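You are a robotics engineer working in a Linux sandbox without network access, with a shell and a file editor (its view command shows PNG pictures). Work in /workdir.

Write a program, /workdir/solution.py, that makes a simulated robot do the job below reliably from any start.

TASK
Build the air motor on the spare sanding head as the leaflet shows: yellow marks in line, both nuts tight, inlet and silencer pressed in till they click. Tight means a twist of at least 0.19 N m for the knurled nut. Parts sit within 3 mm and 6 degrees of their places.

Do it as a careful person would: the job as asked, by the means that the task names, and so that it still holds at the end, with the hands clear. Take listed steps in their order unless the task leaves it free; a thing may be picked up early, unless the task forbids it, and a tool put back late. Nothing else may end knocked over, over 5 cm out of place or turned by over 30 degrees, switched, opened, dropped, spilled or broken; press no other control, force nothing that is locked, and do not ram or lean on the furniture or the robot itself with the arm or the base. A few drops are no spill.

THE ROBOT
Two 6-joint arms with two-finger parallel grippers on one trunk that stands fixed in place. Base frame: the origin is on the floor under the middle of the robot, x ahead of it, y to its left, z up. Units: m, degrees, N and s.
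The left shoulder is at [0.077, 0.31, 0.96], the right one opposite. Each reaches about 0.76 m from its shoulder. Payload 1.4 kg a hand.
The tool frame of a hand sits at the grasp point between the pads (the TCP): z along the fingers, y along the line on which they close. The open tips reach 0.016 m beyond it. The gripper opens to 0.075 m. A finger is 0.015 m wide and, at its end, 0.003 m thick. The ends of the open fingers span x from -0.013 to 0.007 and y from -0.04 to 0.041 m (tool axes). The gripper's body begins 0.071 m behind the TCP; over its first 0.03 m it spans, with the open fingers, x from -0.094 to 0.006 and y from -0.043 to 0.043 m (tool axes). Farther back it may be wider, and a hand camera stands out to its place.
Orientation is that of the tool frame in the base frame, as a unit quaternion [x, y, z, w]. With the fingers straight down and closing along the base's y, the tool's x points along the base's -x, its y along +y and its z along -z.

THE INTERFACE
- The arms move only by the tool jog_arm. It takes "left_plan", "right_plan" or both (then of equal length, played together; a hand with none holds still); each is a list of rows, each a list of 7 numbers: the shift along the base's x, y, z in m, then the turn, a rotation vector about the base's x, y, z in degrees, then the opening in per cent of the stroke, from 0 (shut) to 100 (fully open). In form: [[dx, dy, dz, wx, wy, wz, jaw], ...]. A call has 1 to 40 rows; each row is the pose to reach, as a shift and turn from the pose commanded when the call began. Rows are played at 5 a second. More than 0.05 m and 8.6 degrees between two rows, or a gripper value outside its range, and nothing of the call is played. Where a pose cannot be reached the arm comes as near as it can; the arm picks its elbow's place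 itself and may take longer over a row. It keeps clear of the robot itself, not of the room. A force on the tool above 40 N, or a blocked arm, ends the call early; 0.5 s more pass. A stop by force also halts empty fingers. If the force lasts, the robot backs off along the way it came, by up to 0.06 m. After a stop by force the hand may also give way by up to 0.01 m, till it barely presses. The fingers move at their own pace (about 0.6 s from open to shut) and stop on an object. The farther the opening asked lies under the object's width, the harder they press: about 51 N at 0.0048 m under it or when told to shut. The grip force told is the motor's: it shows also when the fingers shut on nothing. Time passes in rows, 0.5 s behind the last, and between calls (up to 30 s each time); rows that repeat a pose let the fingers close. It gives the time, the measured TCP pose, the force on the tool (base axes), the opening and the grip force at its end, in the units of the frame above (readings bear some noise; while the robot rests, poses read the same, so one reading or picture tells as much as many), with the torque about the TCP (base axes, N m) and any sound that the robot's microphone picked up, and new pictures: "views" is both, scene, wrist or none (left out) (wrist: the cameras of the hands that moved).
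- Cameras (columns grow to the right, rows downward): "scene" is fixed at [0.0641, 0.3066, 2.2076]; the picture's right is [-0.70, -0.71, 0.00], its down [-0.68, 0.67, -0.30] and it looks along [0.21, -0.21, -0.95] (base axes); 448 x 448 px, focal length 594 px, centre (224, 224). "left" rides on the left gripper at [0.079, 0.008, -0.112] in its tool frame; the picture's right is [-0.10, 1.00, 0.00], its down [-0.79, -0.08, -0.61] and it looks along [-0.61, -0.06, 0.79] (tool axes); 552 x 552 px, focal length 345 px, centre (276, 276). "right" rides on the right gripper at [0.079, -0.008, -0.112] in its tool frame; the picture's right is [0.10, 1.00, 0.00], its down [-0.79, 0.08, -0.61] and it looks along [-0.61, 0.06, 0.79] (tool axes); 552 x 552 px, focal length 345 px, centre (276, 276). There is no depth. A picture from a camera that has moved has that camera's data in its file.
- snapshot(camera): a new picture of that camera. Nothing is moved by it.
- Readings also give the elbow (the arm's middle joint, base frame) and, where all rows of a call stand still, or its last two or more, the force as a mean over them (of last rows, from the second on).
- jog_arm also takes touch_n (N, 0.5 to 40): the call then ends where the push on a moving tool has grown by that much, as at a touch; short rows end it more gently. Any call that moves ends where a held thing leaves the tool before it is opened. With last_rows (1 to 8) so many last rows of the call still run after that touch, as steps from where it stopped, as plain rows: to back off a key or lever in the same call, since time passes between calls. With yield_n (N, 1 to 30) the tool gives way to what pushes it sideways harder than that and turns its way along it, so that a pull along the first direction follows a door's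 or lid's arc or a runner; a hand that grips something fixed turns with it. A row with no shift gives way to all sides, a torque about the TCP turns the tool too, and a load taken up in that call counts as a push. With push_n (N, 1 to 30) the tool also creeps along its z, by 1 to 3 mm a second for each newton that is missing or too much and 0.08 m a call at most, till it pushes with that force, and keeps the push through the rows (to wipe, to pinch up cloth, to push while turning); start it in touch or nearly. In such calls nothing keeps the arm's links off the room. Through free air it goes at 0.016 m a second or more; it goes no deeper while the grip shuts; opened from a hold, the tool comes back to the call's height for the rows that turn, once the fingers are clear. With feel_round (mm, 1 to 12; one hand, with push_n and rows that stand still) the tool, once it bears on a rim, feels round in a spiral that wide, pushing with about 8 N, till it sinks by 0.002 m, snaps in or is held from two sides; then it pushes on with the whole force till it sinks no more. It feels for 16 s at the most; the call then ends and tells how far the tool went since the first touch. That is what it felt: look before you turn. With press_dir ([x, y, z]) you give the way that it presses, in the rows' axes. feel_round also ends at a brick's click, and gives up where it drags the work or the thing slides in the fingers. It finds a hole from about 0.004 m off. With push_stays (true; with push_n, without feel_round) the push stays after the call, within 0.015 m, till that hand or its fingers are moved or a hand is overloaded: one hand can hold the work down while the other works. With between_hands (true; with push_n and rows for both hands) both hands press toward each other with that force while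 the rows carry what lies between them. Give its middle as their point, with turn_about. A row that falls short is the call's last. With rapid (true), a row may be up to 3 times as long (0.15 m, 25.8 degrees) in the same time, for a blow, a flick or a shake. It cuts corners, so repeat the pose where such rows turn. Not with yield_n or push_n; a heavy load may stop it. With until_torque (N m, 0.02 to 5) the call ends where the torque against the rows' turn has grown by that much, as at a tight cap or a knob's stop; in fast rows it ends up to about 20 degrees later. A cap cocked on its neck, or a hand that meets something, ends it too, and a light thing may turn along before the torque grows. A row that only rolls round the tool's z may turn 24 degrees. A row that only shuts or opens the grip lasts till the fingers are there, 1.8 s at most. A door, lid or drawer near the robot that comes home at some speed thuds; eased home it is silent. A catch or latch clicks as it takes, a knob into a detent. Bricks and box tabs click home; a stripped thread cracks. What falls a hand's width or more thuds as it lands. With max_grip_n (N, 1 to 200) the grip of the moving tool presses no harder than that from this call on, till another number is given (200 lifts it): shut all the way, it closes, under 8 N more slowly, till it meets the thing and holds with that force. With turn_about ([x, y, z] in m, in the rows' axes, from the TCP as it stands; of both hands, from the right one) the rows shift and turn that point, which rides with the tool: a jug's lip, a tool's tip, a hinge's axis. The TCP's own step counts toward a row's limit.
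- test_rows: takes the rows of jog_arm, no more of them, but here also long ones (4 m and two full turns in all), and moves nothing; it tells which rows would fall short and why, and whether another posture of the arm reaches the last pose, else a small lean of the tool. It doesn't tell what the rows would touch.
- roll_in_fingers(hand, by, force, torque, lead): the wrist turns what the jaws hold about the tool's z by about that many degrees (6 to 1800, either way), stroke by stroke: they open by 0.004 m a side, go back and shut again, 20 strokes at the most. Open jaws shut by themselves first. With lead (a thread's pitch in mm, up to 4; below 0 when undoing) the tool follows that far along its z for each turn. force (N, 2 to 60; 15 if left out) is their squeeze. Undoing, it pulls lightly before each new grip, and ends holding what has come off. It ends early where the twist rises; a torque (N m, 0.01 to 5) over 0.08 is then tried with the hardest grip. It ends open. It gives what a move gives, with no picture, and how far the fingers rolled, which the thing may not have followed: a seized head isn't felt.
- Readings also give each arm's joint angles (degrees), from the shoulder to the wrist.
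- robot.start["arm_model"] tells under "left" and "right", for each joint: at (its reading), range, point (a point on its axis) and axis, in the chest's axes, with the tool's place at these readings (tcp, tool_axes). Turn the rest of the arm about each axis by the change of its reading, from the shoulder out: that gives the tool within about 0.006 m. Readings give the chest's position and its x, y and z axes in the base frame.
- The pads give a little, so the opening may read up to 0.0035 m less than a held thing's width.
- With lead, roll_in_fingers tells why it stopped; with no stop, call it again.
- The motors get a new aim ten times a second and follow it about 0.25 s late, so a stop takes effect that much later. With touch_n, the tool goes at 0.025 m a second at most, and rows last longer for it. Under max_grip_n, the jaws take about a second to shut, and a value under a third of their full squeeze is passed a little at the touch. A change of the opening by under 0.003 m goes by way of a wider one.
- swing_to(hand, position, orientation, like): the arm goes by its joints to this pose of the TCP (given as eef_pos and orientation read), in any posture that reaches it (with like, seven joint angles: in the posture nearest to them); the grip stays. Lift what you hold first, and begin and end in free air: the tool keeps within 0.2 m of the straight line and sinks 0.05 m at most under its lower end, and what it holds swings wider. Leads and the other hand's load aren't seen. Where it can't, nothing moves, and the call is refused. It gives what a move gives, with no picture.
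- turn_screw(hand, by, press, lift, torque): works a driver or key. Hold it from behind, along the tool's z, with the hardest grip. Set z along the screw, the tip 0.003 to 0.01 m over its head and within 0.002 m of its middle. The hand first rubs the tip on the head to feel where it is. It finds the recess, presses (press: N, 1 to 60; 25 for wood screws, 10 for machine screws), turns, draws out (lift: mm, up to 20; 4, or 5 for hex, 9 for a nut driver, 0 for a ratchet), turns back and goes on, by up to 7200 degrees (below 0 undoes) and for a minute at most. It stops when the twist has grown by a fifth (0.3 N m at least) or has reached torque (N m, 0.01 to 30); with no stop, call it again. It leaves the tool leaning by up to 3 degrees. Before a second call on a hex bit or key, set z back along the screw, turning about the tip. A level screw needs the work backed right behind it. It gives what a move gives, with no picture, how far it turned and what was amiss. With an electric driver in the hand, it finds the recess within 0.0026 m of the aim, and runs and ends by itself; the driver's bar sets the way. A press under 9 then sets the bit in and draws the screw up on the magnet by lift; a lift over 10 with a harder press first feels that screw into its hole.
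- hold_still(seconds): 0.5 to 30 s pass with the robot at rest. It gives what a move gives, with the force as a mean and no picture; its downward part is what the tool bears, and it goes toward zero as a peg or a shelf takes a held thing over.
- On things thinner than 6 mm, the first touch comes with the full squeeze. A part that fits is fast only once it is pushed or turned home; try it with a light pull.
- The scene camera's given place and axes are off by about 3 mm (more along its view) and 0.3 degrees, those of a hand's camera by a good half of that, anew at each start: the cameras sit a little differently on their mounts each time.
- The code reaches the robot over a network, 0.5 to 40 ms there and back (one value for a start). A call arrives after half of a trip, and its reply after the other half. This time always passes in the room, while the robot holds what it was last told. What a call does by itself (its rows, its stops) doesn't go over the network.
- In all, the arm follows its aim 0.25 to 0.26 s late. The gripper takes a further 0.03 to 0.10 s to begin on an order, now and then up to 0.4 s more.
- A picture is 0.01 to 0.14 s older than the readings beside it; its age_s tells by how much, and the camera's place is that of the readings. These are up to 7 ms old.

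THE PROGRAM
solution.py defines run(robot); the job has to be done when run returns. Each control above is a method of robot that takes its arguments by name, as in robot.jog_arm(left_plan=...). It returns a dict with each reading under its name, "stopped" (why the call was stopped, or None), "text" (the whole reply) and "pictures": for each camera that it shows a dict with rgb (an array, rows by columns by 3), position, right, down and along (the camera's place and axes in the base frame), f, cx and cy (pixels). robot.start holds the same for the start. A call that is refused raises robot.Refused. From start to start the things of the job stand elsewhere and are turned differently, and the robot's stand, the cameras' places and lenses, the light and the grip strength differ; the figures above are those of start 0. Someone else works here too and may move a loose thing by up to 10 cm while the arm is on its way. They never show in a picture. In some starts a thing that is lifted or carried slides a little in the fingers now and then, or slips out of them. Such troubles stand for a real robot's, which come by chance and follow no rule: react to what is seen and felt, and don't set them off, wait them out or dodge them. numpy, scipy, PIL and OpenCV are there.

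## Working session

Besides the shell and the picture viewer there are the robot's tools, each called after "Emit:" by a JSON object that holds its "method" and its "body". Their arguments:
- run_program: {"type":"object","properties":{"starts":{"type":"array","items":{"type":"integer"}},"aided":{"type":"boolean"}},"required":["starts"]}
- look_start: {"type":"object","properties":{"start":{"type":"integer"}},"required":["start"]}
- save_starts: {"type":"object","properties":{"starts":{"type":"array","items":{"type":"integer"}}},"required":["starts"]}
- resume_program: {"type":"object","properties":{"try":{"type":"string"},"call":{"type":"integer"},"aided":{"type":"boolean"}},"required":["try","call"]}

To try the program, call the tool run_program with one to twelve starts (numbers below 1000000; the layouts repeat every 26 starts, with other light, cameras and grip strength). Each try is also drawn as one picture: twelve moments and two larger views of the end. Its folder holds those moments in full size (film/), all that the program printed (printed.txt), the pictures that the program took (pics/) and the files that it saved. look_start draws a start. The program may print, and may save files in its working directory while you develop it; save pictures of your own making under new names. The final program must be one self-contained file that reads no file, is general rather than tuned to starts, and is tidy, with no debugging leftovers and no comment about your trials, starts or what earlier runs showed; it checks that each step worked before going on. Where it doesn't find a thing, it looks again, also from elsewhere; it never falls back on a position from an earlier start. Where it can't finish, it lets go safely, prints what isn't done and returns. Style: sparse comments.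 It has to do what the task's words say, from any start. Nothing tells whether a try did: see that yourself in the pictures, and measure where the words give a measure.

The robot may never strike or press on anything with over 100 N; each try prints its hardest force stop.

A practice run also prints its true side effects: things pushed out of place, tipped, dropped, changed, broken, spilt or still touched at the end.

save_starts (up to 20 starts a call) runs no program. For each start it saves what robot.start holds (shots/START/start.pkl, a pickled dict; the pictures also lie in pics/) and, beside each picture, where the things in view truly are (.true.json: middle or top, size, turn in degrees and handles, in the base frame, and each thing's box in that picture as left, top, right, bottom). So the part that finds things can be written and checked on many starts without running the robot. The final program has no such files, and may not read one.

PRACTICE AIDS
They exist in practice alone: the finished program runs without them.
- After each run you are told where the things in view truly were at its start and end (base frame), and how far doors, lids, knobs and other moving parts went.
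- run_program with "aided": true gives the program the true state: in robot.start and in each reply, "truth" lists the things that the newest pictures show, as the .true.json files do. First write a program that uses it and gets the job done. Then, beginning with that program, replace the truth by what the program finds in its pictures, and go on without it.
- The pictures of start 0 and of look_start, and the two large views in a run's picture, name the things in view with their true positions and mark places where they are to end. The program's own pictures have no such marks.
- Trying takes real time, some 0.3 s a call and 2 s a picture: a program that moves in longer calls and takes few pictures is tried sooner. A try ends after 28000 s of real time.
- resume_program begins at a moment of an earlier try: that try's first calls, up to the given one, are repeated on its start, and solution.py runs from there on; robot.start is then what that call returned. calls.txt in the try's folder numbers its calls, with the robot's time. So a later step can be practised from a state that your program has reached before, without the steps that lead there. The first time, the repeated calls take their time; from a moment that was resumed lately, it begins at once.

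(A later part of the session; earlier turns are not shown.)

```bash
cd /workdir && ls && wc -l src/*.py dev/*.py && cat src/a_geometry.py src/b_shapes.py src/c_parts.py
```

```text
dev
pics
runs
shots
solution.py
src
start0
view
  161 src/a_geometry.py
  125 src/b_shapes.py
   45 src/c_parts.py
  181 src/d_vision.py
  119 src/e_arm.py
   73 src/f_head.py
   80 dev/base0.py
    3 dev/build.py
   74 dev/cal1.py
   35 dev/cal2.py
   22 dev/e1.py
   39 dev/e2.py
   15 dev/e3.py
   33 dev/e4.py
   12 dev/g1.py
   24 dev/g2.py
   28 dev/g3.py
   33 dev/kin0.py
   44 dev/lib.py
   13 dev/mont.py
    7 dev/sh.py
    8 dev/t.py
 1174 total
"""Builds the air motor on the sanding head, step by step as the leaflet shows."""
import itertools

import cv2
import numpy as np
from scipy.spatial.transform import Rotation

cv2.setNumThreads(1)

MM = 1e-3
DEG = np.pi / 180
TABLE_Z = 0.74
SIDE = {"left": 1, "right": -1}
UP = np.array([0.0, 0.0, 1.0])


class Failure(Exception):
    """A step did not work out."""


# ---------------------------------------------------------------- geometry

def norm(v):
    return np.linalg.norm(v, axis=-1)


def unit(v):
    return v / np.maximum(norm(v), 1e-12)[..., None]


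def wrap(angle, period=2 * np.pi):
    return (angle + period / 2) % period - period / 2


def shift(x=0.0, y=0.0, z=0.0):
    T = np.eye(4)
    T[:3, 3] = x, y, z
    return T


def rot_x(a):
    c, s = np.cos(a), np.sin(a)
    return np.array([[1, 0, 0, 0], [0, c, -s, 0], [0, s, c, 0], [0, 0, 0, 1.0]])


def rot_y(a):
    c, s = np.cos(a), np.sin(a)
    return np.array([[c, 0, s, 0], [0, 1, 0, 0], [-s, 0, c, 0], [0, 0, 0, 1.0]])


def rot_z(a):
    c, s = np.cos(a), np.sin(a)
    return np.array([[c, -s, 0, 0], [s, c, 0, 0], [0, 0, 1, 0], [0, 0, 0, 1.0]])


def pose(position, rotation):
    T = shift(*position)
    T[:3, :3] = rotation
    return T


def inv(T):
    return pose(-T[:3, :3].T @ T[:3, 3], T[:3, :3].T)


def apply(T, points):
    return np.asarray(points) @ T[:3, :3].T + T[:3, 3]


def turn(rotvec):
    return cv2.Rodrigues(np.asarray(rotvec, float))[0]


def nudged(T, d):
    return pose(T[:3, 3] + d[:3], turn(d[3:]) @ T[:3, :3])


def gap(A, B):
    """The shift and turn, in base axes, that lead from pose B to pose A."""
    return np.r_[A[:3, 3] - B[:3, 3], Rotation.from_matrix(A[:3, :3] @ B[:3, :3].T).as_rotvec()]


def yaw_of(T):
    return np.arctan2(T[1, 0], T[0, 0])


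def tilt_of(T):
    return np.arccos(np.clip(T[2, 2], -1, 1))


def flat_distance(A, B):
    return norm(A[:2, 3] - B[:2, 3])


# ---------------------------------------------------------------- kinematics

UPPER_ARM, FOREARM, WRIST_LINK = 0.264, np.hypot(0.06, 0.245), 0.074
ELBOW_BEND = np.arctan2(0.06, 0.245)
TCP_OFFSET = np.array([0.044, 0.0, 0.1663])
DOWN = rot_y(np.pi)
JOINT_LOW = np.array([-100, -35, 32, -82, -82, -113]) * DEG
JOINT_HIGH = np.array([100, 113, 160, 83, 82, 113]) * DEG
LINK_MASS = np.array([1.2, 0.9, 0.45, 0.95])


def arm_base(hand):
    return np.array([0.06, 0.3 * SIDE[hand], 0.96])


def chain(hand, q):
    """A point on each joint's axis, the axes, and the tool's pose."""
    yawed = rot_z(q[0])
    out, across = yawed[:3, 0], yawed[:3, 1]
    shoulder = arm_base(hand) + 0.02 * out
    elbow = shoulder + UPPER_ARM * (np.sin(q[1]) * out + np.cos(q[1]) * UP)
    slope = q[1] + q[2] - ELBOW_BEND
    wrist = elbow + FOREARM * (np.sin(slope) * out + np.cos(slope) * UP)
    link = yawed @ rot_y(q[1] + q[2] + q[3] - np.pi)
    knuckle = wrist - WRIST_LINK * link[:3, 2]
    T = link @ rot_x(q[4]) @ rot_z(q[5]) @ DOWN
    T[:3, 3] = knuckle + T[:3, :3] @ TCP_OFFSET
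    points = np.array([arm_base(hand), shoulder, elbow, wrist, knuckle, knuckle])
    return points, np.array([UP, across, across, across, link[:3, 0], -T[:3, 2]]), T


def forward(hand, q):
    return chain(hand, q)[2]


def jacobian(hand, q, point=None):
    points, axes, T = chain(hand, q)
    return np.vstack([np.cross(axes, (T[:3, 3] if point is None else point) - points).T, axes.T])


def inverse(hand, T):
    """Joint angles for a tool pose; a pose out of reach gives a straight elbow."""
    knuckle = T[:3, 3] - T[:3, :3] @ TCP_OFFSET - arm_base(hand)
    yaw = np.arctan2(knuckle[1], knuckle[0])
    M = rot_z(-yaw) @ T @ DOWN
    pitch = np.arctan2(M[0, 2], M[2, 2])
    r = np.hypot(knuckle[0], knuckle[1]) - 0.02 + WRIST_LINK * np.sin(pitch)
    z = knuckle[2] + WRIST_LINK * np.cos(pitch)
    c = min(1.0, max(-1.0, (r * r + z * z - UPPER_ARM ** 2 - FOREARM ** 2) / (2 * UPPER_ARM * FOREARM)))
    bend = np.arccos(c)
    lean = np.arctan2(r, z) - np.arctan2(FOREARM * np.sin(bend), UPPER_ARM + FOREARM * c)
    return np.array([yaw, lean, bend + ELBOW_BEND, pitch + np.pi - lean - bend - ELBOW_BEND,
                     -np.arcsin(min(1.0, max(-1.0, M[1, 2]))), np.arctan2(M[1, 0], M[1, 1])])


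def joint_margin(q):
    return np.minimum(q - JOINT_LOW, JOINT_HIGH - q).min()


def gravity_torque(hand, q):
    points, axes, T = chain(hand, q)
    centres = np.vstack([(points[1:4] + points[2:5]) / 2, points[4] + 0.055 * T[:3, 2]])
    torque = np.zeros(6)
    for j in range(1, 5):
        lever = LINK_MASS[j - 1:] @ (centres[j - 1:] - points[j])
        torque[j] = 9.81 * (axes[j, 1] * lever[0] - axes[j, 0] * lever[1])
    return torque
# ---------------------------------------------------------------- shapes

class Prism:
    """An upright prism over a rounded rectangle. Sizes are given in millimetres.

    edges names what a camera can follow: the top rim (t), the bottom rim (b), the sides (s).
    """

    def __init__(self, half_x, half_y, radius, z0, z1, x=0, y=0, yaw=0, edges="tbs", solid=True):
        self.core = np.array([half_x - radius, half_y - radius]) * MM
        self.radius, self.z0, self.z1 = radius * MM, z0 * MM, z1 * MM
        self.frame = shift(x * MM, y * MM) @ rot_z(yaw * DEG)
        self.into = inv(self.frame)
        self.edges, self.solid = edges, solid

    def flat_gap(self, local):
        d = np.abs(local[..., :2]) - self.core
        return norm(np.maximum(d, 0)) + np.minimum(d.max(-1), 0) - self.radius

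    def distance(self, points):
        local = apply(self.into, points)
        flat = self.flat_gap(local)
        high = np.maximum(self.z0 - local[:, 2], local[:, 2] - self.z1)
        return np.hypot(np.maximum(flat, 0), np.maximum(high, 0)) + np.minimum(np.maximum(flat, high), 0)

    def hides(self, eye, points, grow):
        start = apply(self.into, points)
        ray = apply(self.into, eye) - start
        rise = np.where(np.abs(ray[:, 2]) < 1e-9, 1e-9, ray[:, 2])
        ends = (np.array([[self.z0 - grow], [self.z1 + grow]]) - start[:, 2]) / rise
        near, far = np.maximum(ends.min(0), 0), np.minimum(ends.max(0), 1)
        speed = np.maximum(norm(ray[:, :2]), 1e-9)
        closest = -(start[:, :2] * ray[:, :2]).sum(1) / speed ** 2
        spread = np.linspace(-1, 1, 11)[:, None] * norm(self.core) / speed if self.core.any() else np.zeros((1, 1))
        steps = np.clip(closest + spread, near, far)
        return (near < far) & (self.flat_gap(start + steps[..., None] * ray).min(0) < grow)

    def outline(self, spacing):
        """Points round the prism with their outward normals."""
        points, normals = [], []
        for k, corner in enumerate(self.core * [[1, 1], [-1, 1], [-1, -1], [1, -1]]):
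            count = max(int(self.radius * np.pi / 2 / spacing), 4 if self.radius > 1.5 * MM else 0)
            for a in (k + (np.arange(count) + 0.5) / max(count, 1)) * np.pi / 2:
                normals.append([np.cos(a), np.sin(a), 0])
                points.append(np.r_[corner, 0] + self.radius * np.array(normals[-1]))
            a, length = (k + 1) * np.pi / 2, 2 * self.core[k % 2]
            normal, count = np.array([np.cos(a), np.sin(a), 0]), int(length / spacing)
            for t in (np.arange(count) + 0.5) / max(count, 1) * length:
                normals.append(normal)
                points.append(np.r_[corner, 0] + self.radius * normal + t * np.cross(UP, normal))
        return apply(self.frame, points), np.array(normals) @ self.frame[:3, :3].T

    def contour(self, eye, spacing):
        """Points on the two upright lines that bound the prism as seen from the eye."""
        eye = apply(self.into, eye)[:2]
        corners = self.core * [[1, 1], [-1, 1], [-1, -1], [1, -1]]
        rays = corners - eye
        if self.flat_gap(eye) < 2 * MM:
            return np.zeros((0, 3))
        bearing = np.arctan2(rays[:, 1], rays[:, 0])
        spread = np.arcsin(self.radius / norm(rays))
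        count = max(2, int((self.z1 - self.z0) / spacing))
        heights = self.z0 + (np.arange(count) + 0.8) / (count + 0.6) * (self.z1 - self.z0)
        points = []
        for way in (1, -1):
            k = np.argmax(way * wrap(bearing - bearing[0]) + spread)
            a = bearing[k] + way * (spread[k] + np.pi / 2)
            points += [[*(corners[k] + self.radius * np.array([np.cos(a), np.sin(a)])), z] for z in heights]
        return apply(self.frame, points)


def disc(radius, z0, z1, x=0, y=0, edges="tbs"):
    return Prism(radius, radius, radius, z0, z1, x, y, edges=edges)


def ring(radius, z, x=0, y=0, face="t"):
    return Prism(radius, radius, radius, z, z, x, y, edges=face, solid=False)


class Shape:
    """A rigid thing made of prisms; lines are further edges, each (from, to, normal of its face)."""

    def __init__(self, prisms, spacing=2.0, lines=()):
        self.prisms, self.spacing = prisms, spacing * MM
        self.solids = [p for p in prisms if p.solid]
        rows = [np.zeros((0, 12))]
        for p in prisms:
            for name, z, cap in (("t", p.z1, UP), ("b", p.z0, -UP)):
                if name in p.edges:
                    points, normals = p.outline(self.spacing)
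                    caps = np.tile(cap, (len(points), 1))
                    rows.append(np.hstack([points + z * UP, np.cross(UP, normals), caps, normals if p.solid else caps]))
        for a, b, normal in lines:
            a, b = np.array(a) * MM, np.array(b) * MM
            count = max(2, int(norm(b - a) / self.spacing))
            rows.append([np.r_[a + (b - a) * (i + 0.5) / count, unit(b - a), normal, normal] for i in range(count)])
        self.rims = np.vstack(rows)
        self.height = max((p.z1 for p in self.solids), default=0)
        self.reach = max((norm(p.frame[:2, 3]) + norm(p.core) + p.radius for p in self.solids), default=0)

    def distance(self, points):
        return np.min([p.distance(points) for p in self.solids], axis=0)

    def hides(self, eye, points, grow):
        hidden = np.zeros(len(points), bool)
        for p in self.solids:
            hidden |= p.hides(eye, points, grow)
        return hidden

    def edges(self, eye):
        """Points and tangents of the edges that can be seen from the eye, in the shape's frame."""
        towards = unit(eye - self.rims[:, :3])
        facing = np.maximum((towards * self.rims[:, 6:9]).sum(1), (towards * self.rims[:, 9:]).sum(1)) > 0.08
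        sides = np.vstack([np.zeros((0, 3))] + [p.contour(eye, self.spacing) for p in self.prisms if "s" in p.edges])
        points = np.vstack([self.rims[facing, :3], sides])
        tangents = np.vstack([self.rims[facing, 3:6], np.tile(UP, (len(sides), 1))])
        seen = ~self.hides(eye, points, -0.15 * MM)
        return points[seen], tangents[seen]

    def surface(self, spacing):
        rings = []
        for p in self.solids:
            points = p.outline(min(spacing, 2 * (p.core.max() + p.radius) / 2.01))[0]
            rings += [points + z * UP for z in np.linspace(p.z0, p.z1, 2 + int((p.z1 - p.z0) / spacing))]
        return np.vstack(rings)
# ---------------------------------------------------------------- the things on the table

SEAT, STUD_TOP, STUD_Y = 70, 151, 36
SCREWS = np.array([[86 * x, 86 * y, 16.3] for x, y in ((1, 1), (1, -1), (-1, -1), (-1, 1))]
                  + [[84 * np.cos(a * DEG), 84 * np.sin(a * DEG), 40.3] for a in (0, 120, 240)]) * MM


def slab(height, hole=4.7):
    holes = [ring(hole, z, 0, y, face) for y in (STUD_Y, -STUD_Y) for z, face in ((height, "t"), (0, "b"))]
    return [Prism(28.8, 46.8, 14.3, 0.1, height - 0.1)] + holes


def rotor_slots():
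    lines = []
    for k, (z, normal) in itertools.product(range(5), ((29.8, UP), (0, -UP))):
        a, b, c, d = apply(rot_z(72 * k * DEG), [[19.5, 1.9, z], [8.8, 1.9, z], [8.8, -1.9, z], [19.5, -1.9, z]])
        lines += [(a, b, normal), (b, c, normal), (c, d, normal)]
    return lines


HEAD = Shape(
    [Prism(99.7, 99.7, 14, 0, 9.9, edges="t"), disc(74, 10, 36, edges=""), disc(64, 36, 48, edges=""),
     disc(50, 48, 58.5, edges="t"), Prism(28.8, 46.8, 14.3, 58.5, SEAT, edges="t"),
     Prism(30, 13, 1, 38, 66, 59, -49, -40, edges=""), ring(13.3, SEAT)]
    + [Prism(13, 8, 0.1, 10, 35, 81 * np.cos(a * DEG), 81 * np.sin(a * DEG), a, edges="") for a in (0, 120, 240)]
    + [p for y in (STUD_Y, -STUD_Y) for p in (disc(3.95, SEAT, STUD_TOP - 2, 0, y, "s"), ring(2.6, STUD_TOP, 0, y))], 4)

SHAPES = {
    "bearing": Shape([disc(12.8, 0.2, 7.8)] + [ring(r, z, face=face) for r in (11, 7.4) for z, face in ((7.8, "t"), (0.2, "b"))]),
    "shaft": Shape([disc(5, 2, 68, edges="s"), disc(3.5, 0, 70, edges="tb")]),
    "plate": Shape(slab(10) + [ring(5.8, 10), ring(5.8, 0, face="b")], 3),
    "rotor": Shape([disc(19.85, 0, 29.8), ring(5.5, 29.8), ring(5.5, 0, face="b")], 2, rotor_slots()),
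    "cylinder": Shape(slab(30, 4.5) + [ring(22.95, 30, 2.1), ring(22.95, 0, 2.1, face="b")], 3),
    "vane": Shape([Prism(5.5, 1.5, 0.3, 0, 29.6)], 1.2),
    "cover": Shape(slab(16, 4.9) + [disc(8.2, 16, 26.5, 16), disc(8.2, 16, 26.5, -16),
                                    ring(4.3, 26.6, 16), ring(4.3, 26.6, -16)], 3),
    "washer": Shape([disc(8.5, 0, 1.8, edges="t"), ring(4.5, 1.8), ring(4.5, 0, face="b")], 1.5),
    "nut": Shape([disc(12.1, 5, 18), disc(8, 0, 5, edges="b"), ring(4.2, 18)]),
    "inlet": Shape([disc(3.9, 0, 12, edges="s"), disc(7.5, 12, 26, edges="bs"), disc(5.5, 26, 40, edges="s"),
                    disc(4.2, 40, 44, edges="t"), ring(2.7, 44)], 1.5),
    "silencer": Shape([disc(3.9, 0, 12, edges="s"), disc(7.9, 12, 47.5)], 1.5),
    "block": Shape([Prism(85, 27.5, 0.1, 0, 18, 0, 22.5), Prism(85, 22.5, 0.1, 0, 28, 0, -27.5)], 5),
    "board": Shape([Prism(62.5, 45, 0.1, 0, 8, -37.5), Prism(37.5, 45, 0.1, 0, 21, 62.5)]
                   + [p for y in (22, -22) for p in (Prism(22, 4, 0.1, 8, 16, -68, y, edges="t"), ring(5, 21, 62, y))], 5),
}
```

```bash
cd /workdir && cat src/d_vision.py src/e_arm.py src/f_head.py dev/lib.py dev/e4.py dev/build.py
```

```text
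# ---------------------------------------------------------------- pictures

CAMERA_MOUNT = {
    "left": pose([0.079, 0.0077, -0.1125], turn([-0.4964, -0.5475, 1.6013])),
    "right": pose([0.079, -0.0077, -0.1125], turn([-0.5336, -0.4839, 1.4151])),
}
FINGER = np.array([[6, 0, 16], [6, 3, 16], [-6, 0, 16], [-6, 3, 16], [6, 25, -58], [6, 0, -58],
                   [-58, 0, -36], [-94, 0, -56], [-94, 25, -56], [6, 25, -67], [6, 0, -67]]) * MM
PALM = np.array(list(itertools.product((-94, 8), (-45, 45), (-56, -85)))) * MM


def sample(image, pixels):
    grid = pixels.astype(np.float32)
    return cv2.remap(image, grid[..., 0], grid[..., 1], cv2.INTER_LINEAR, borderMode=cv2.BORDER_REPLICATE)


class View:
    """A hand camera's picture, with the pose that the camera truly had."""

    def __init__(self, picture, camera, mount, opening):
        self.rgb = picture["rgb"]
        self.focal = picture["f"]
        self.centre = np.array([picture["cx"], picture["cy"]]) - 0.5
        self.camera = camera
        self.screens = []
        self.clear = np.zeros(self.rgb.shape[:2], np.uint8)
        self.clear[3:-3, 3:-3] = 1
        self._tones = None
        if mount is not None:
            self.blank_hand(camera @ inv(mount), opening)

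    @property
    def tones(self):
        if self._tones is None:
            self._tones = cv2.GaussianBlur(np.sqrt(self.rgb.astype(np.float32) + 8), (0, 0), 0.6)
        return self._tones

    def blank_hand(self, tool, opening):
        finger = FINGER + [0, opening / 2, 0]
        for corners in (finger, finger * [1, -1, 1], PALM):
            pixels = np.clip(self.project(apply(tool, corners)), -3000, 3000)
            hull = cv2.convexHull(np.round(pixels).astype(np.int32))
            cv2.fillConvexPoly(self.clear, hull, 0)
            cv2.polylines(self.clear, [hull], True, 0, 4)

    def project(self, points, camera=None):
        camera = self.camera if camera is None else camera
        local = (points - camera[:3, 3]) @ camera[:3, :3]
        return self.centre + self.focal * local[..., :2] / np.maximum(local[..., 2:], 1e-3)

    def rays(self, pixels):
        flat = (np.asarray(pixels) - self.centre) / self.focal
        return unit(np.concatenate([flat, np.ones_like(flat[..., :1])], -1) @ self.camera[:3, :3].T)

    def on_level(self, pixels, z):
        rays = self.rays(pixels)
        return self.camera[:3, 3] + rays * (z - self.camera[2, 3]) / np.minimum(rays[..., 2:], -1e-3)

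    def shows(self, points):
        pixels = np.clip(np.round(self.project(points)), 0, len(self.clear) - 1).astype(int)
        seen = self.clear[pixels[:, 1], pixels[:, 0]] > 0
        for shape, T in self.screens:
            if seen.any():
                into = inv(T)
                seen[seen] = ~shape.hides(apply(into, self.camera[:3, 3]), apply(into, points[seen]), -0.2 * MM)
        return seen

    def edges(self, shape, T):
        """The shape's edge points in sight (its own frame), their pixels and their normals in the picture."""
        local, tangents = shape.edges(apply(inv(T), self.camera[:3, 3]))
        seen = self.shows(apply(T, local))
        local, tangents = local[seen], tangents[seen]
        pixels = self.project(apply(T, local))
        along = unit(self.project(apply(T, local + 1e-4 * tangents)) - pixels)
        return local, pixels, along[:, ::-1] * [1, -1]

    def contrast(self, pixels, normals, offsets):
        """How sharply the picture changes across each edge, at offsets along its normal."""
        along = normals[:, None, ::-1] * [1, -1]
        line = pixels[:, None] + offsets[:, None] * normals[:, None]
        a, b, c, d = (sample(self.tones, line + i * 0.6 * normals[:, None] + j * along)
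                      for i, j in ((1, 0.7), (1, -0.7), (-1, 0.7), (-1, -0.7)))
        return np.maximum(norm(a + b - c - d) / 2.4 - 0.7 * norm(a - b + c - d) / 2.8, 0)

    def find_edges(self, pixels, normals, reach):
        """For each edge point the offset of the likeliest edge near it, and how far to trust that."""
        offsets = np.arange(-np.ceil(2 * reach) - 1, np.ceil(2 * reach) + 2) / 2
        strength = self.contrast(pixels, normals, offsets)
        left, middle, right = strength[:, :-2], strength[:, 1:-1], strength[:, 2:]
        merit = np.sqrt(middle) * ((middle >= left) & (middle > right)) * np.exp(-0.8 * (offsets[1:-1] / reach) ** 2)
        best = np.arange(len(pixels)), merit.argmax(1)
        fine = 0.25 * (left[best] - right[best]) / np.minimum(left[best] + right[best] - 2 * middle[best], -1e-6)
        trust = np.clip((middle[best] - 0.12) / 0.4, 0, 1) * (merit[best] > 0)
        return offsets[1:-1][best[1]] + np.clip(fine, -0.3, 0.3), trust

    def colours(self, points):
        """Colours at those of the points that are in sight."""
        points = points[self.shows(points)]
        if not len(points):
            return np.zeros((0, 3))
        return sample(self.rgb, self.project(points)[None])[0].astype(float)


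def edge_scores(views, shape, T, moves):
    """How well the shape's edges lie on edges of the pictures after each move (x, y, z, yaw)."""
    total, count = np.zeros(len(moves)), 0
    for view in views:
        local, _, normals = view.edges(shape, T)
        if len(local) < 6:
            continue
        stride = 1 + len(local) // 120
        arms, normals = local[::stride] @ T[:3, :3].T, normals[::stride]
        points = T[:3, 3] + moves[:, None, :3] + arms + moves[:, None, 3:] * np.cross(UP, arms)
        pixels, along = view.project(points), normals[:, ::-1] * [1, -1]
        across = norm(sample(view.tones, pixels + normals) - sample(view.tones, pixels - normals))
        lengthwise = norm(sample(view.tones, pixels + along) - sample(view.tones, pixels - along))
        strength = np.maximum(across - 1.2 * lengthwise, 0)
        total += (strength / (strength + 0.8)).sum(1)
        count += len(arms)
    return total / max(count, 1)


def search(views, shape, T, radius, step):
    """The best level shift of the shape within the radius, and its score."""
    ticks = np.arange(-int(radius / step), int(radius / step) + 1) * step
    moves = np.array([(x, y, 0, 0) for x in ticks for y in ticks if np.hypot(x, y) <= radius])
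    scores = edge_scores(views, shape, T, moves)
    best = np.argmax(scores * (1 - 0.1 * (norm(moves) / radius) ** 2))
    return shift(*moves[best, :3]) @ T, scores[best]


def pixel_jacobian(view, points, pivot):
    """How the points' pixels move when they shift and turn about the pivot."""
    R = view.camera[:3, :3]
    local = (points - view.camera[:3, 3]) @ R
    slopes = view.focal / local[:, 2, None, None] * (R.T[:2] - (local[:, :2] / local[:, 2:])[:, :, None] * R.T[2])
    return np.concatenate([slopes, np.cross((points - pivot)[:, None], slopes)], axis=2)


class Fit:
    """A shape's pose fitted to edges. The columns of freedom span how far it may lie from the guess."""

    def __init__(self, views, shape, guess, freedom, reaches=(4, 3, 2, 1.5), start=None, marks=None):
        self.pose = guess if start is None else start
        x = np.linalg.lstsq(freedom, gap(self.pose, guess), rcond=None)[0]
        self.support, self.count, information = 0.0, 0, np.eye(len(x))
        for reach in reaches:
            J, error, trust = self.measure(views, shape, reach, marks)
            self.count = len(error)
            if self.count < 6:
                break
            J, step = J @ freedom, np.zeros(len(x))
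            for scale in (reach / 2, reach / 3, reach / 4):
                weight = trust / (1 + ((error - J @ step) / scale) ** 2) ** 1.5
                information = J.T @ (weight[:, None] * J) + np.eye(len(x))
                step = np.linalg.solve(information, J.T @ (weight * error) - x)
            x = x + step
            self.pose = nudged(guess, freedom @ x)
            self.support = np.mean(np.minimum(2 * trust, 1) * (np.abs(error - J @ step) < 0.9))
        self.covariance = freedom @ np.linalg.inv(information) @ freedom.T
        self.surprise = norm(x)

    def measure(self, views, shape, reach, marks):
        rows, pivot = [np.zeros((0, 8))], self.pose[:3, 3]
        for view in views:
            local, pixels, normals = view.edges(shape, self.pose)
            if len(local):
                J = np.einsum("ni,nij->nj", normals, pixel_jacobian(view, apply(self.pose, local), pivot))
                rows.append(np.column_stack([J, *view.find_edges(pixels, normals, reach)]))
        if marks:
            points = apply(self.pose, [point for point, _ in marks])
            error = np.array([pixel for _, pixel in marks]) - views[0].project(points)
            J = pixel_jacobian(views[0], points, pivot).reshape(-1, 6)
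            rows.append(np.column_stack([J, error.ravel(), np.full(len(J), 40.0)]))
        rows = np.vstack(rows)
        return rows[:, :6], rows[:, 6], rows[:, 7]


def spread(level, height, tilt, yaw):
    """Freedom of a pose, in millimetres and degrees."""
    return np.diag([level * MM, level * MM, height * MM, tilt * DEG, tilt * DEG, yaw * DEG]) + 1e-9 * np.eye(6)
# ---------------------------------------------------------------- arms

DEAD_BAND = np.array([0.35, 1.25, 0.9, 0.95, 0.9, 0.85]) * DEG
JOINT_LAG = np.array([0.12, 0.08, 0.02, 0.0, 0.12, 0.05]) * DEG
JOINT_STIFFNESS = np.array([80.0, 80.0, 80.0, 10.0, 10.0, 10.0])
FULL_OPENING = 0.075


class Arm:
    """One arm, driven in true joint angles: its reading errors and its friction are made up for."""

    def __init__(self, robot, hand):
        self.robot, self.hand = robot, hand
        self.offset = np.array([0, 0, 0, 4.0, 1.0, 0]) * DEG
        self.flex = np.zeros(6)
        self.mount = CAMERA_MOUNT[hand]
        self.sag = np.zeros(6)
        self.way = np.zeros(6)
        self.opening = FULL_OPENING
        self.note(robot.start)
        self.command = self.reading.copy()

    def note(self, reply):
        """Takes in a reply; the joint readings are sharpened with the finer position reading."""
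        self.reply = reply
        side, j = SIDE[self.hand], np.array(reply[self.hand + "_joint angles"]) * DEG
        q = np.array([-side * j[0], j[1], j[3], j[4], side * (j[5] - np.pi / 2), side * j[6]])
        J = jacobian(self.hand, q)[:3]
        miss = np.array(reply[self.hand + "_eef_pos"]) - forward(self.hand, q)[:3, 3]
        self.reading = q + J.T @ np.linalg.solve(J @ J.T + 0.015 * np.eye(3), miss)
        self.width = reply[self.hand + "_width"]

    def error(self, q):
        return self.offset + self.flex * gravity_torque(self.hand, q)

    @property
    def motor(self):
        """The readings less the play by which each link trails its motor."""
        return self.reading - JOINT_LAG * np.clip((self.command - self.sag - self.reading) / DEAD_BAND, -1, 1)

    @property
    def q(self):
        return self.motor + self.error(self.reading)

    @property
    def tool(self):
        return forward(self.hand, self.q)

    def as_read(self, q):
        return q - self.error(q - self.offset)

    def swing(self, q):
        self.command = self.as_read(q)
        T = forward(self.hand, self.command)
        self.note(self.robot.swing_to(hand=self.hand, position=T[:3, 3].tolist(),
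                                      orientation=Rotation.from_matrix(T[:3, :3]).as_quat().tolist()))

    def play(self, commands, openings=None, **options):
        """Plays joint commands as rows. Returns False if the robot stopped on the way."""
        openings = [self.opening] * len(commands) if openings is None else openings
        steps, last = [], self.command
        for command, opening in zip(commands, openings):
            command = np.clip(command, JOINT_LOW - [5 * DEG, 5 * DEG, 8 * DEG, 5 * DEG, 4 * DEG, 4 * DEG], JOINT_HIGH + 3 * DEG)
            d = gap(forward(self.hand, command), forward(self.hand, last))
            count = 1 + int(max(norm(d[:3]) / 0.046, norm(d[3:]) / (8 * DEG)))
            steps += [(last + (command - last) * (i + 1) / count, opening) for i in range(count)]
            last = command
        for first in range(0, len(steps), 40):
            part, origin, rows = steps[first:first + 40], forward(self.hand, self.command), []
            for command, opening in part:
                d = gap(forward(self.hand, command), origin)
                rows.append([*d[:3].tolist(), *(d[3:] / DEG).tolist(), float(np.clip(100 * opening / FULL_OPENING, 0, 100))])
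            self.note(self.robot.jog_arm(**{self.hand + "_plan": rows}, **options))
            self.command, self.opening = part[-1]
            if self.reply["stopped"]:
                self.command = self.reading.copy()
                return False
        return True

    def commands_for(self, path):
        """Commands that lead each joint by its friction, so that the arm itself runs along the path."""
        commands, last = [], self.q
        for q in path:
            self.way = np.clip(self.way + (q - last) / (0.12 * DEG), -1, 1)
            commands.append(self.as_read(q) + self.sag + self.way * (DEAD_BAND + JOINT_LAG))
            last = q
        return commands

    def follow(self, path, learn=False, **options):
        begin, commands = self.q, self.commands_for(path)
        first_way = np.clip((path[0] - begin) / (0.12 * DEG), -1, 1)
        taut = self.reading + self.sag + 0.8 * first_way * DEAD_BAND
        done = self.play([taut] + commands + commands[-1:], **options)
        if done and learn:
            moved = np.abs(path[-1] - ([begin] + list(path))[-min(4, len(path) + 1)]) > 1.5 * DEG
            self.sag += 0.5 * moved * np.clip(path[-1] - self.q, -4 * DEG, 4 * DEG)
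        return done

    def joint_path(self, start, goal, step=0.035):
        count = 1
        while True:
            path = [start + (goal - start) * i / count for i in range(count + 1)]
            poses = [forward(self.hand, q) for q in path]
            gaps = np.array([gap(a, b) for a, b in zip(poses[1:], poses)])
            excess = max(norm(gaps[:, :3]).max() / step, norm(gaps[:, 3:]).max() / (7 * DEG))
            if excess <= 1:
                return path[1:]
            count = max(count + 1, int(count * excess))

    def line_path(self, start, goal, step):
        d = gap(goal, start)
        count = 1 + int(max(norm(d[:3]) / step, norm(d[3:]) / (6 * DEG)))
        return [inverse(self.hand, nudged(start, d * (i + 1) / count)) for i in range(count)]

    def view(self):
        picture = self.robot.snapshot(camera=self.hand)["pictures"][self.hand]
        view = View(picture, self.tool @ self.mount, self.mount, self.width)
        view.arm, view.motor, view.opening = self, self.motor, self.width
        return view
# ---------------------------------------------------------------- the head as a landmark

def dark_spots(view, radii=(2.5, 3.5, 5)):
    """Pixels that are dark inside a bright ring, the clearest first."""
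    grey = view.tones.mean(2)
    best = np.zeros_like(grey)
    for r in radii:
        soft = cv2.GaussianBlur(grey, (0, 0), r / 6)
        around = [cv2.warpAffine(soft, np.array([[1, 0, r * np.cos(a)], [0, 1, r * np.sin(a)]]), soft.shape[::-1],
                                 borderMode=cv2.BORDER_REPLICATE) for a in np.arange(8) * np.pi / 4]
        best = np.maximum(best, np.partition(around, 1, axis=0)[1] - soft)
    rows, columns = np.nonzero((best == cv2.dilate(best, np.ones((9, 9)))) & (best > 0.8) & (view.clear > 0))
    order = np.argsort(-best[rows, columns])[:60]
    return np.column_stack([columns, rows])[order].astype(float)


def screw_marks(view, head, reach=3.0):
    """The screw sockets of the head that show near where they are expected: (point, pixel) each."""
    margin = int(reach * 4)
    ticks = np.arange(-15 - margin, 16 + margin) * 0.25 * MM
    patch = np.stack([*np.meshgrid(ticks, ticks), np.zeros((len(ticks), len(ticks)))], -1)
    radius = norm(patch[margin:-margin, margin:-margin])
    template = np.clip(radius / (1.4 * MM) - 1, 0, 1).astype(np.float32)
    inside = (radius < 3.8 * MM).astype(np.float32)
    rim = 4 * MM * np.array([[1, 0, 0], [-1, 0, 0], [0, 1, 0], [0, -1, 0]])
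    eye, marks = apply(inv(head), view.camera[:3, 3]), []
    for screw in SCREWS:
        if not view.shows(apply(head, screw + rim)).all() or HEAD.hides(eye, screw + rim, 0).any():
            continue
        flat = sample(view.tones, view.project(apply(head, screw + patch))).mean(2)
        match = np.nan_to_num(cv2.matchTemplate(flat, template, cv2.TM_CCOEFF_NORMED, mask=inside), posinf=0, neginf=0)
        v, u = np.unravel_index(match.argmax(), match.shape)
        if match[v, u] > 0.7 and 0 < min(u, v) and max(u, v) < 2 * margin:
            du, dv = ((a - c) / (2 * min(a + c - 2 * b, -1e-6)) for a, b, c in (match[v, u - 1:u + 2], match[v - 1:v + 2, u]))
            marks.append((screw, view.project(apply(head, screw + 0.25 * MM * np.array([u + du - margin, v + dv - margin, 0])))))
    return marks


def head_from_marks(view, head, marks):
    points, pixels = (np.array(column) for column in zip(*marks))
    freedom, x, guess = spread(40, 20, 4, 4), np.zeros(6), head
    for _ in range(4):
        J = pixel_jacobian(view, apply(head, points), head[:3, 3]).reshape(-1, 6) @ freedom
        error = (pixels - view.project(apply(head, points))).ravel()
        x = x + np.linalg.solve(J.T @ J + np.eye(6), J.T @ error - x)
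        head = nudged(guess, freedom @ x)
    return head


def recognise_head(view):
    """Finds the pattern of the seven screws without knowing where the head stands."""
    spots = dark_spots(view)
    if len(spots) < 5:
        return None
    guesses = []
    for i, j in itertools.combinations(range(len(SCREWS)), 2):
        a, b = (view.on_level(spots, TABLE_Z + SCREWS[k, 2])[:, :2] @ [1, 1j] for k in (i, j))
        first, second = SCREWS[[i, j], :2] @ [1, 1j]
        ratio = (b[None] - a[:, None]) / (second - first)
        for m, n in zip(*np.nonzero((np.abs(np.abs(ratio) - 1) < 0.12) & (np.abs(np.angle(ratio)) < 30 * DEG))):
            places = a[m] + ratio[m, n] * (SCREWS[:, :2] @ [1, 1j] - first)
            misses = norm(view.project(np.column_stack([places.real, places.imag, TABLE_Z + SCREWS[:, 2]]))[:, None] - spots)
            middle = places[:4].mean()
            guess = shift(middle.real, middle.imag, TABLE_Z) @ rot_z(np.angle(ratio[m, n]))
            guesses.append((np.exp(-(misses.min(1) / 7) ** 2).sum(), guess, misses))
    for _, guess, misses in sorted(guesses, key=lambda g: -g[0])[:8]:
        head = head_from_marks(view, guess, [(s, spots[m.argmin()]) for s, m in zip(SCREWS, misses) if m.min() < 9])
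        marks = screw_marks(view, head)
        if len(marks) >= 4:
            fit = Fit([view], HEAD, head_from_marks(view, head, marks), spread(5, 5, 2, 2), (3, 2), marks=marks)
            if fit.support > 0.6:
                return fit
    return None
import os
os.environ['OPENBLAS_NUM_THREADS']='1'
import sys,glob,pickle,time,json
sys.path.insert(0,'/workdir/dev')
from mont import mont
for _f in sorted(glob.glob('/workdir/src/*.py')): exec(compile(open(_f).read(),_f,'exec'))
np.set_printoptions(suppress=True,linewidth=200)
def campose(p): return pose(p['position'],Rotation.from_matrix(np.c_[p['right'],p['down'],p['along']]).as_matrix())
def overlay(view,items,size=400,pad=1.25,gamma=.7,box=None):
    px=[view.edges(s,T)[1] for s,T in items]; a=px[0] if len(px[0]) else view.project(items[0][1][None,:3,3])
    c=(a.max(0)+a.min(0))/2; r=max((a.max(0)-a.min(0)).max()/2*pad,14)
    if box is not None: c,r=np.array(box[:2],float),box[2]
    k=size/(2*r); M=np.array([[-k,0,size/2+k*c[0]],[0,-k,size/2+k*c[1]]])
    im=cv2.warpAffine((255*(view.rgb[...,::-1]/255.)**gamma).astype('u1'),M,(size,size),flags=cv2.INTER_CUBIC)
    for a,col in zip(px,[(0,0,255),(0,255,255),(255,0,255),(255,255,0)]*9):
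        for u in a: cv2.circle(im,tuple(np.round((M@np.r_[u,1])*16).astype(int)),14,col,-1,cv2.LINE_AA,4)
    return im
def tune(make,par,obs,freedom,free=None,iters=5,marks=None):
    "fit shape parameters; obs: list of [views,T]"
    par=dict(par); keys=free or list(par)
    for it in range(iters):
        sh=make(**par); A=np.eye(len(keys))*2; b=np.zeros(len(keys)); reach=max(1.5,4-it)
        alt=[make(**{**par,k:par[k]+1e-5}) for k in keys]; sup=[]
        for n,o in enumerate(obs):
            f=Fit(o[0],sh,o[1],freedom,start=o[2] if len(o)>2 else None,reaches=(reach,reach),marks=marks[n] if marks else None); o[2:]=[f.pose]; T=f.pose; sup.append(f.support)
            rows=[]
            for v in o[0]:
                local,px,nr=v.edges(sh,T)
                if len(local)<5: continue
                e,w=v.find_edges(px,nr,reach); w=w/(1+(e/(reach/3))**2)
                PJ=np.einsum('ni,nij->nj',nr,pixel_jacobian(v,apply(T,local),T[:3,3])); cols=[]
                for s2 in alt:
                    l2=s2.edges(apply(inv(T),v.camera[:3,3]))[0]
                    from scipy.spatial import cKDTree
                    d,i=cKDTree(l2).query(local); dl=(l2[i]-local)*(d<1e-6)[:,None]/1e-5
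                    cols.append((PJ[:,:3]*(dl@T[:3,:3].T)).sum(1))
                rows.append(np.column_stack([PJ@freedom*(0 if marks else 1),*cols,e,w]))
            if not rows: continue
            R=np.vstack(rows); J=R[:,:-2]; H=J.T@(R[:,-1:]*J); g=J.T@(R[:,-1]*R[:,-2]); S=H[6:,:6]@np.linalg.inv(H[:6,:6]+np.eye(6))
            A+=H[6:,6:]-S@H[:6,6:]; b+=g[6:]
        d=np.clip(np.linalg.solve(A,b)*1.3,-2,2)
        for k,x in zip(keys,d): par[k]=round(par[k]+x,3)+1.1e-4
    print({k:round(float(v),2) for k,v in par.items()},'support',np.round(np.percentile(sup,[0,50]),2))
    return par
import pickle,time
def run(robot):
    np.set_printoptions(suppress=True,linewidth=200)
    arms={h:Arm(robot,h) for h in SIDE}; log=[]; t0=time.time()
    def P(h,x,y,z,yaw,pitch): return inverse(h,shift(x,y*SIDE[h],z)@rot_z(yaw*SIDE[h]*DEG)@rot_y(-pitch*DEG)@DOWN)
    S=[(.25,.33,.97,0,-8),(.34,.33,1.0,0,8),(.44,.33,1.01,0,20),(.55,.34,1.01,0,30),(.50,.12,1.03,-20,30),(.42,.11,1.02,-20,14),(.34,.1,1.0,-15,5),(.25,.09,.97,-10,-6)]
    def shot(a,q,tag):
        a.follow(a.joint_path(a.q,q),learn=True)
        r=robot.snapshot(camera=a.hand); p=r['pictures'][a.hand]
        log.append(dict(h=a.hand,tag=tag,p=p,truth=r.get('truth'),motor=a.motor,reading=a.reading,command=a.command,sag=a.sag.copy(),way=a.way,goal=q,reply=a.reply))
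        print(tag,np.round((a.q-q)/DEG,2),np.round(a.sag/DEG,1),a.reply['stopped'],[k for k in a.reply if 'reach' in k],round(joint_margin(q)/DEG))
        return View(p,a.tool@a.mount,a.mount,a.width)
    for h in sorted(SIDE,key=lambda h:-abs(arms[h].tool[1,3])):
        arms[h].swing(P(h,*S[0])); print(arms[h].reply['text'][-300:],(arms[h].command-arms[h].reading)/DEG)
    for h,a in arms.items():
        fits=[]
        for i,s in enumerate(S):
            v=shot(a,P(h,*s),'survey')
            if i in(4,5,6):
                f=recognise_head(v)
                if f: fits.append(f); print('head',f.pose[:3,3].round(4),round(f.support,2))
        if fits: H=max(fits,key=lambda f:f.count).pose[:3,3]*[1,1,0]+[0,0,.78]
        rng=np.random.default_rng(1); n=0
        while n<7:
            R=rot_z(rng.uniform(-130,130)*DEG)@rot_y(-rng.uniform(-15,55)*DEG)@rot_x(rng.uniform(-20,20)*DEG)@DOWN
            d=R[:3,:3]@[-np.sin(.3),0,np.cos(.3)]
            T=shift(*(H-d*rng.uniform(.26,.36)-R[:3,:3]@a.mount[:3,3]))@R; q=inverse(h,T)
            if joint_margin(q)<2*DEG or min(forward(h,x)[2,3] for x in a.joint_path(a.q,q,.02))<.93: continue
            if min(SIDE[h]*apply(T,[[0,0,0],[.09,0,-.12],[-.09,0,-.1]])[:,1])<-.14: continue
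            shot(a,q,'cal'); n+=1
        a.follow(a.joint_path(a.q,P(h,*S[6])));a.follow(a.joint_path(a.q,P(h,*S[0])))
    log.append(dict(h='scene',tag='scene',p=robot.snapshot(camera='scene')['pictures']['scene']))
    pickle.dump(log,open('log.pkl','wb')); print('real',time.time()-t0,time.process_time())
import sys,glob
parts=[open(f).read().rstrip('\n')+'\n' for f in sorted(glob.glob('/workdir/src/*.py'))]+[open(f).read() for f in sys.argv[1:]]
open('/workdir/solution.py','w').write('\n\n'.join(parts))
```

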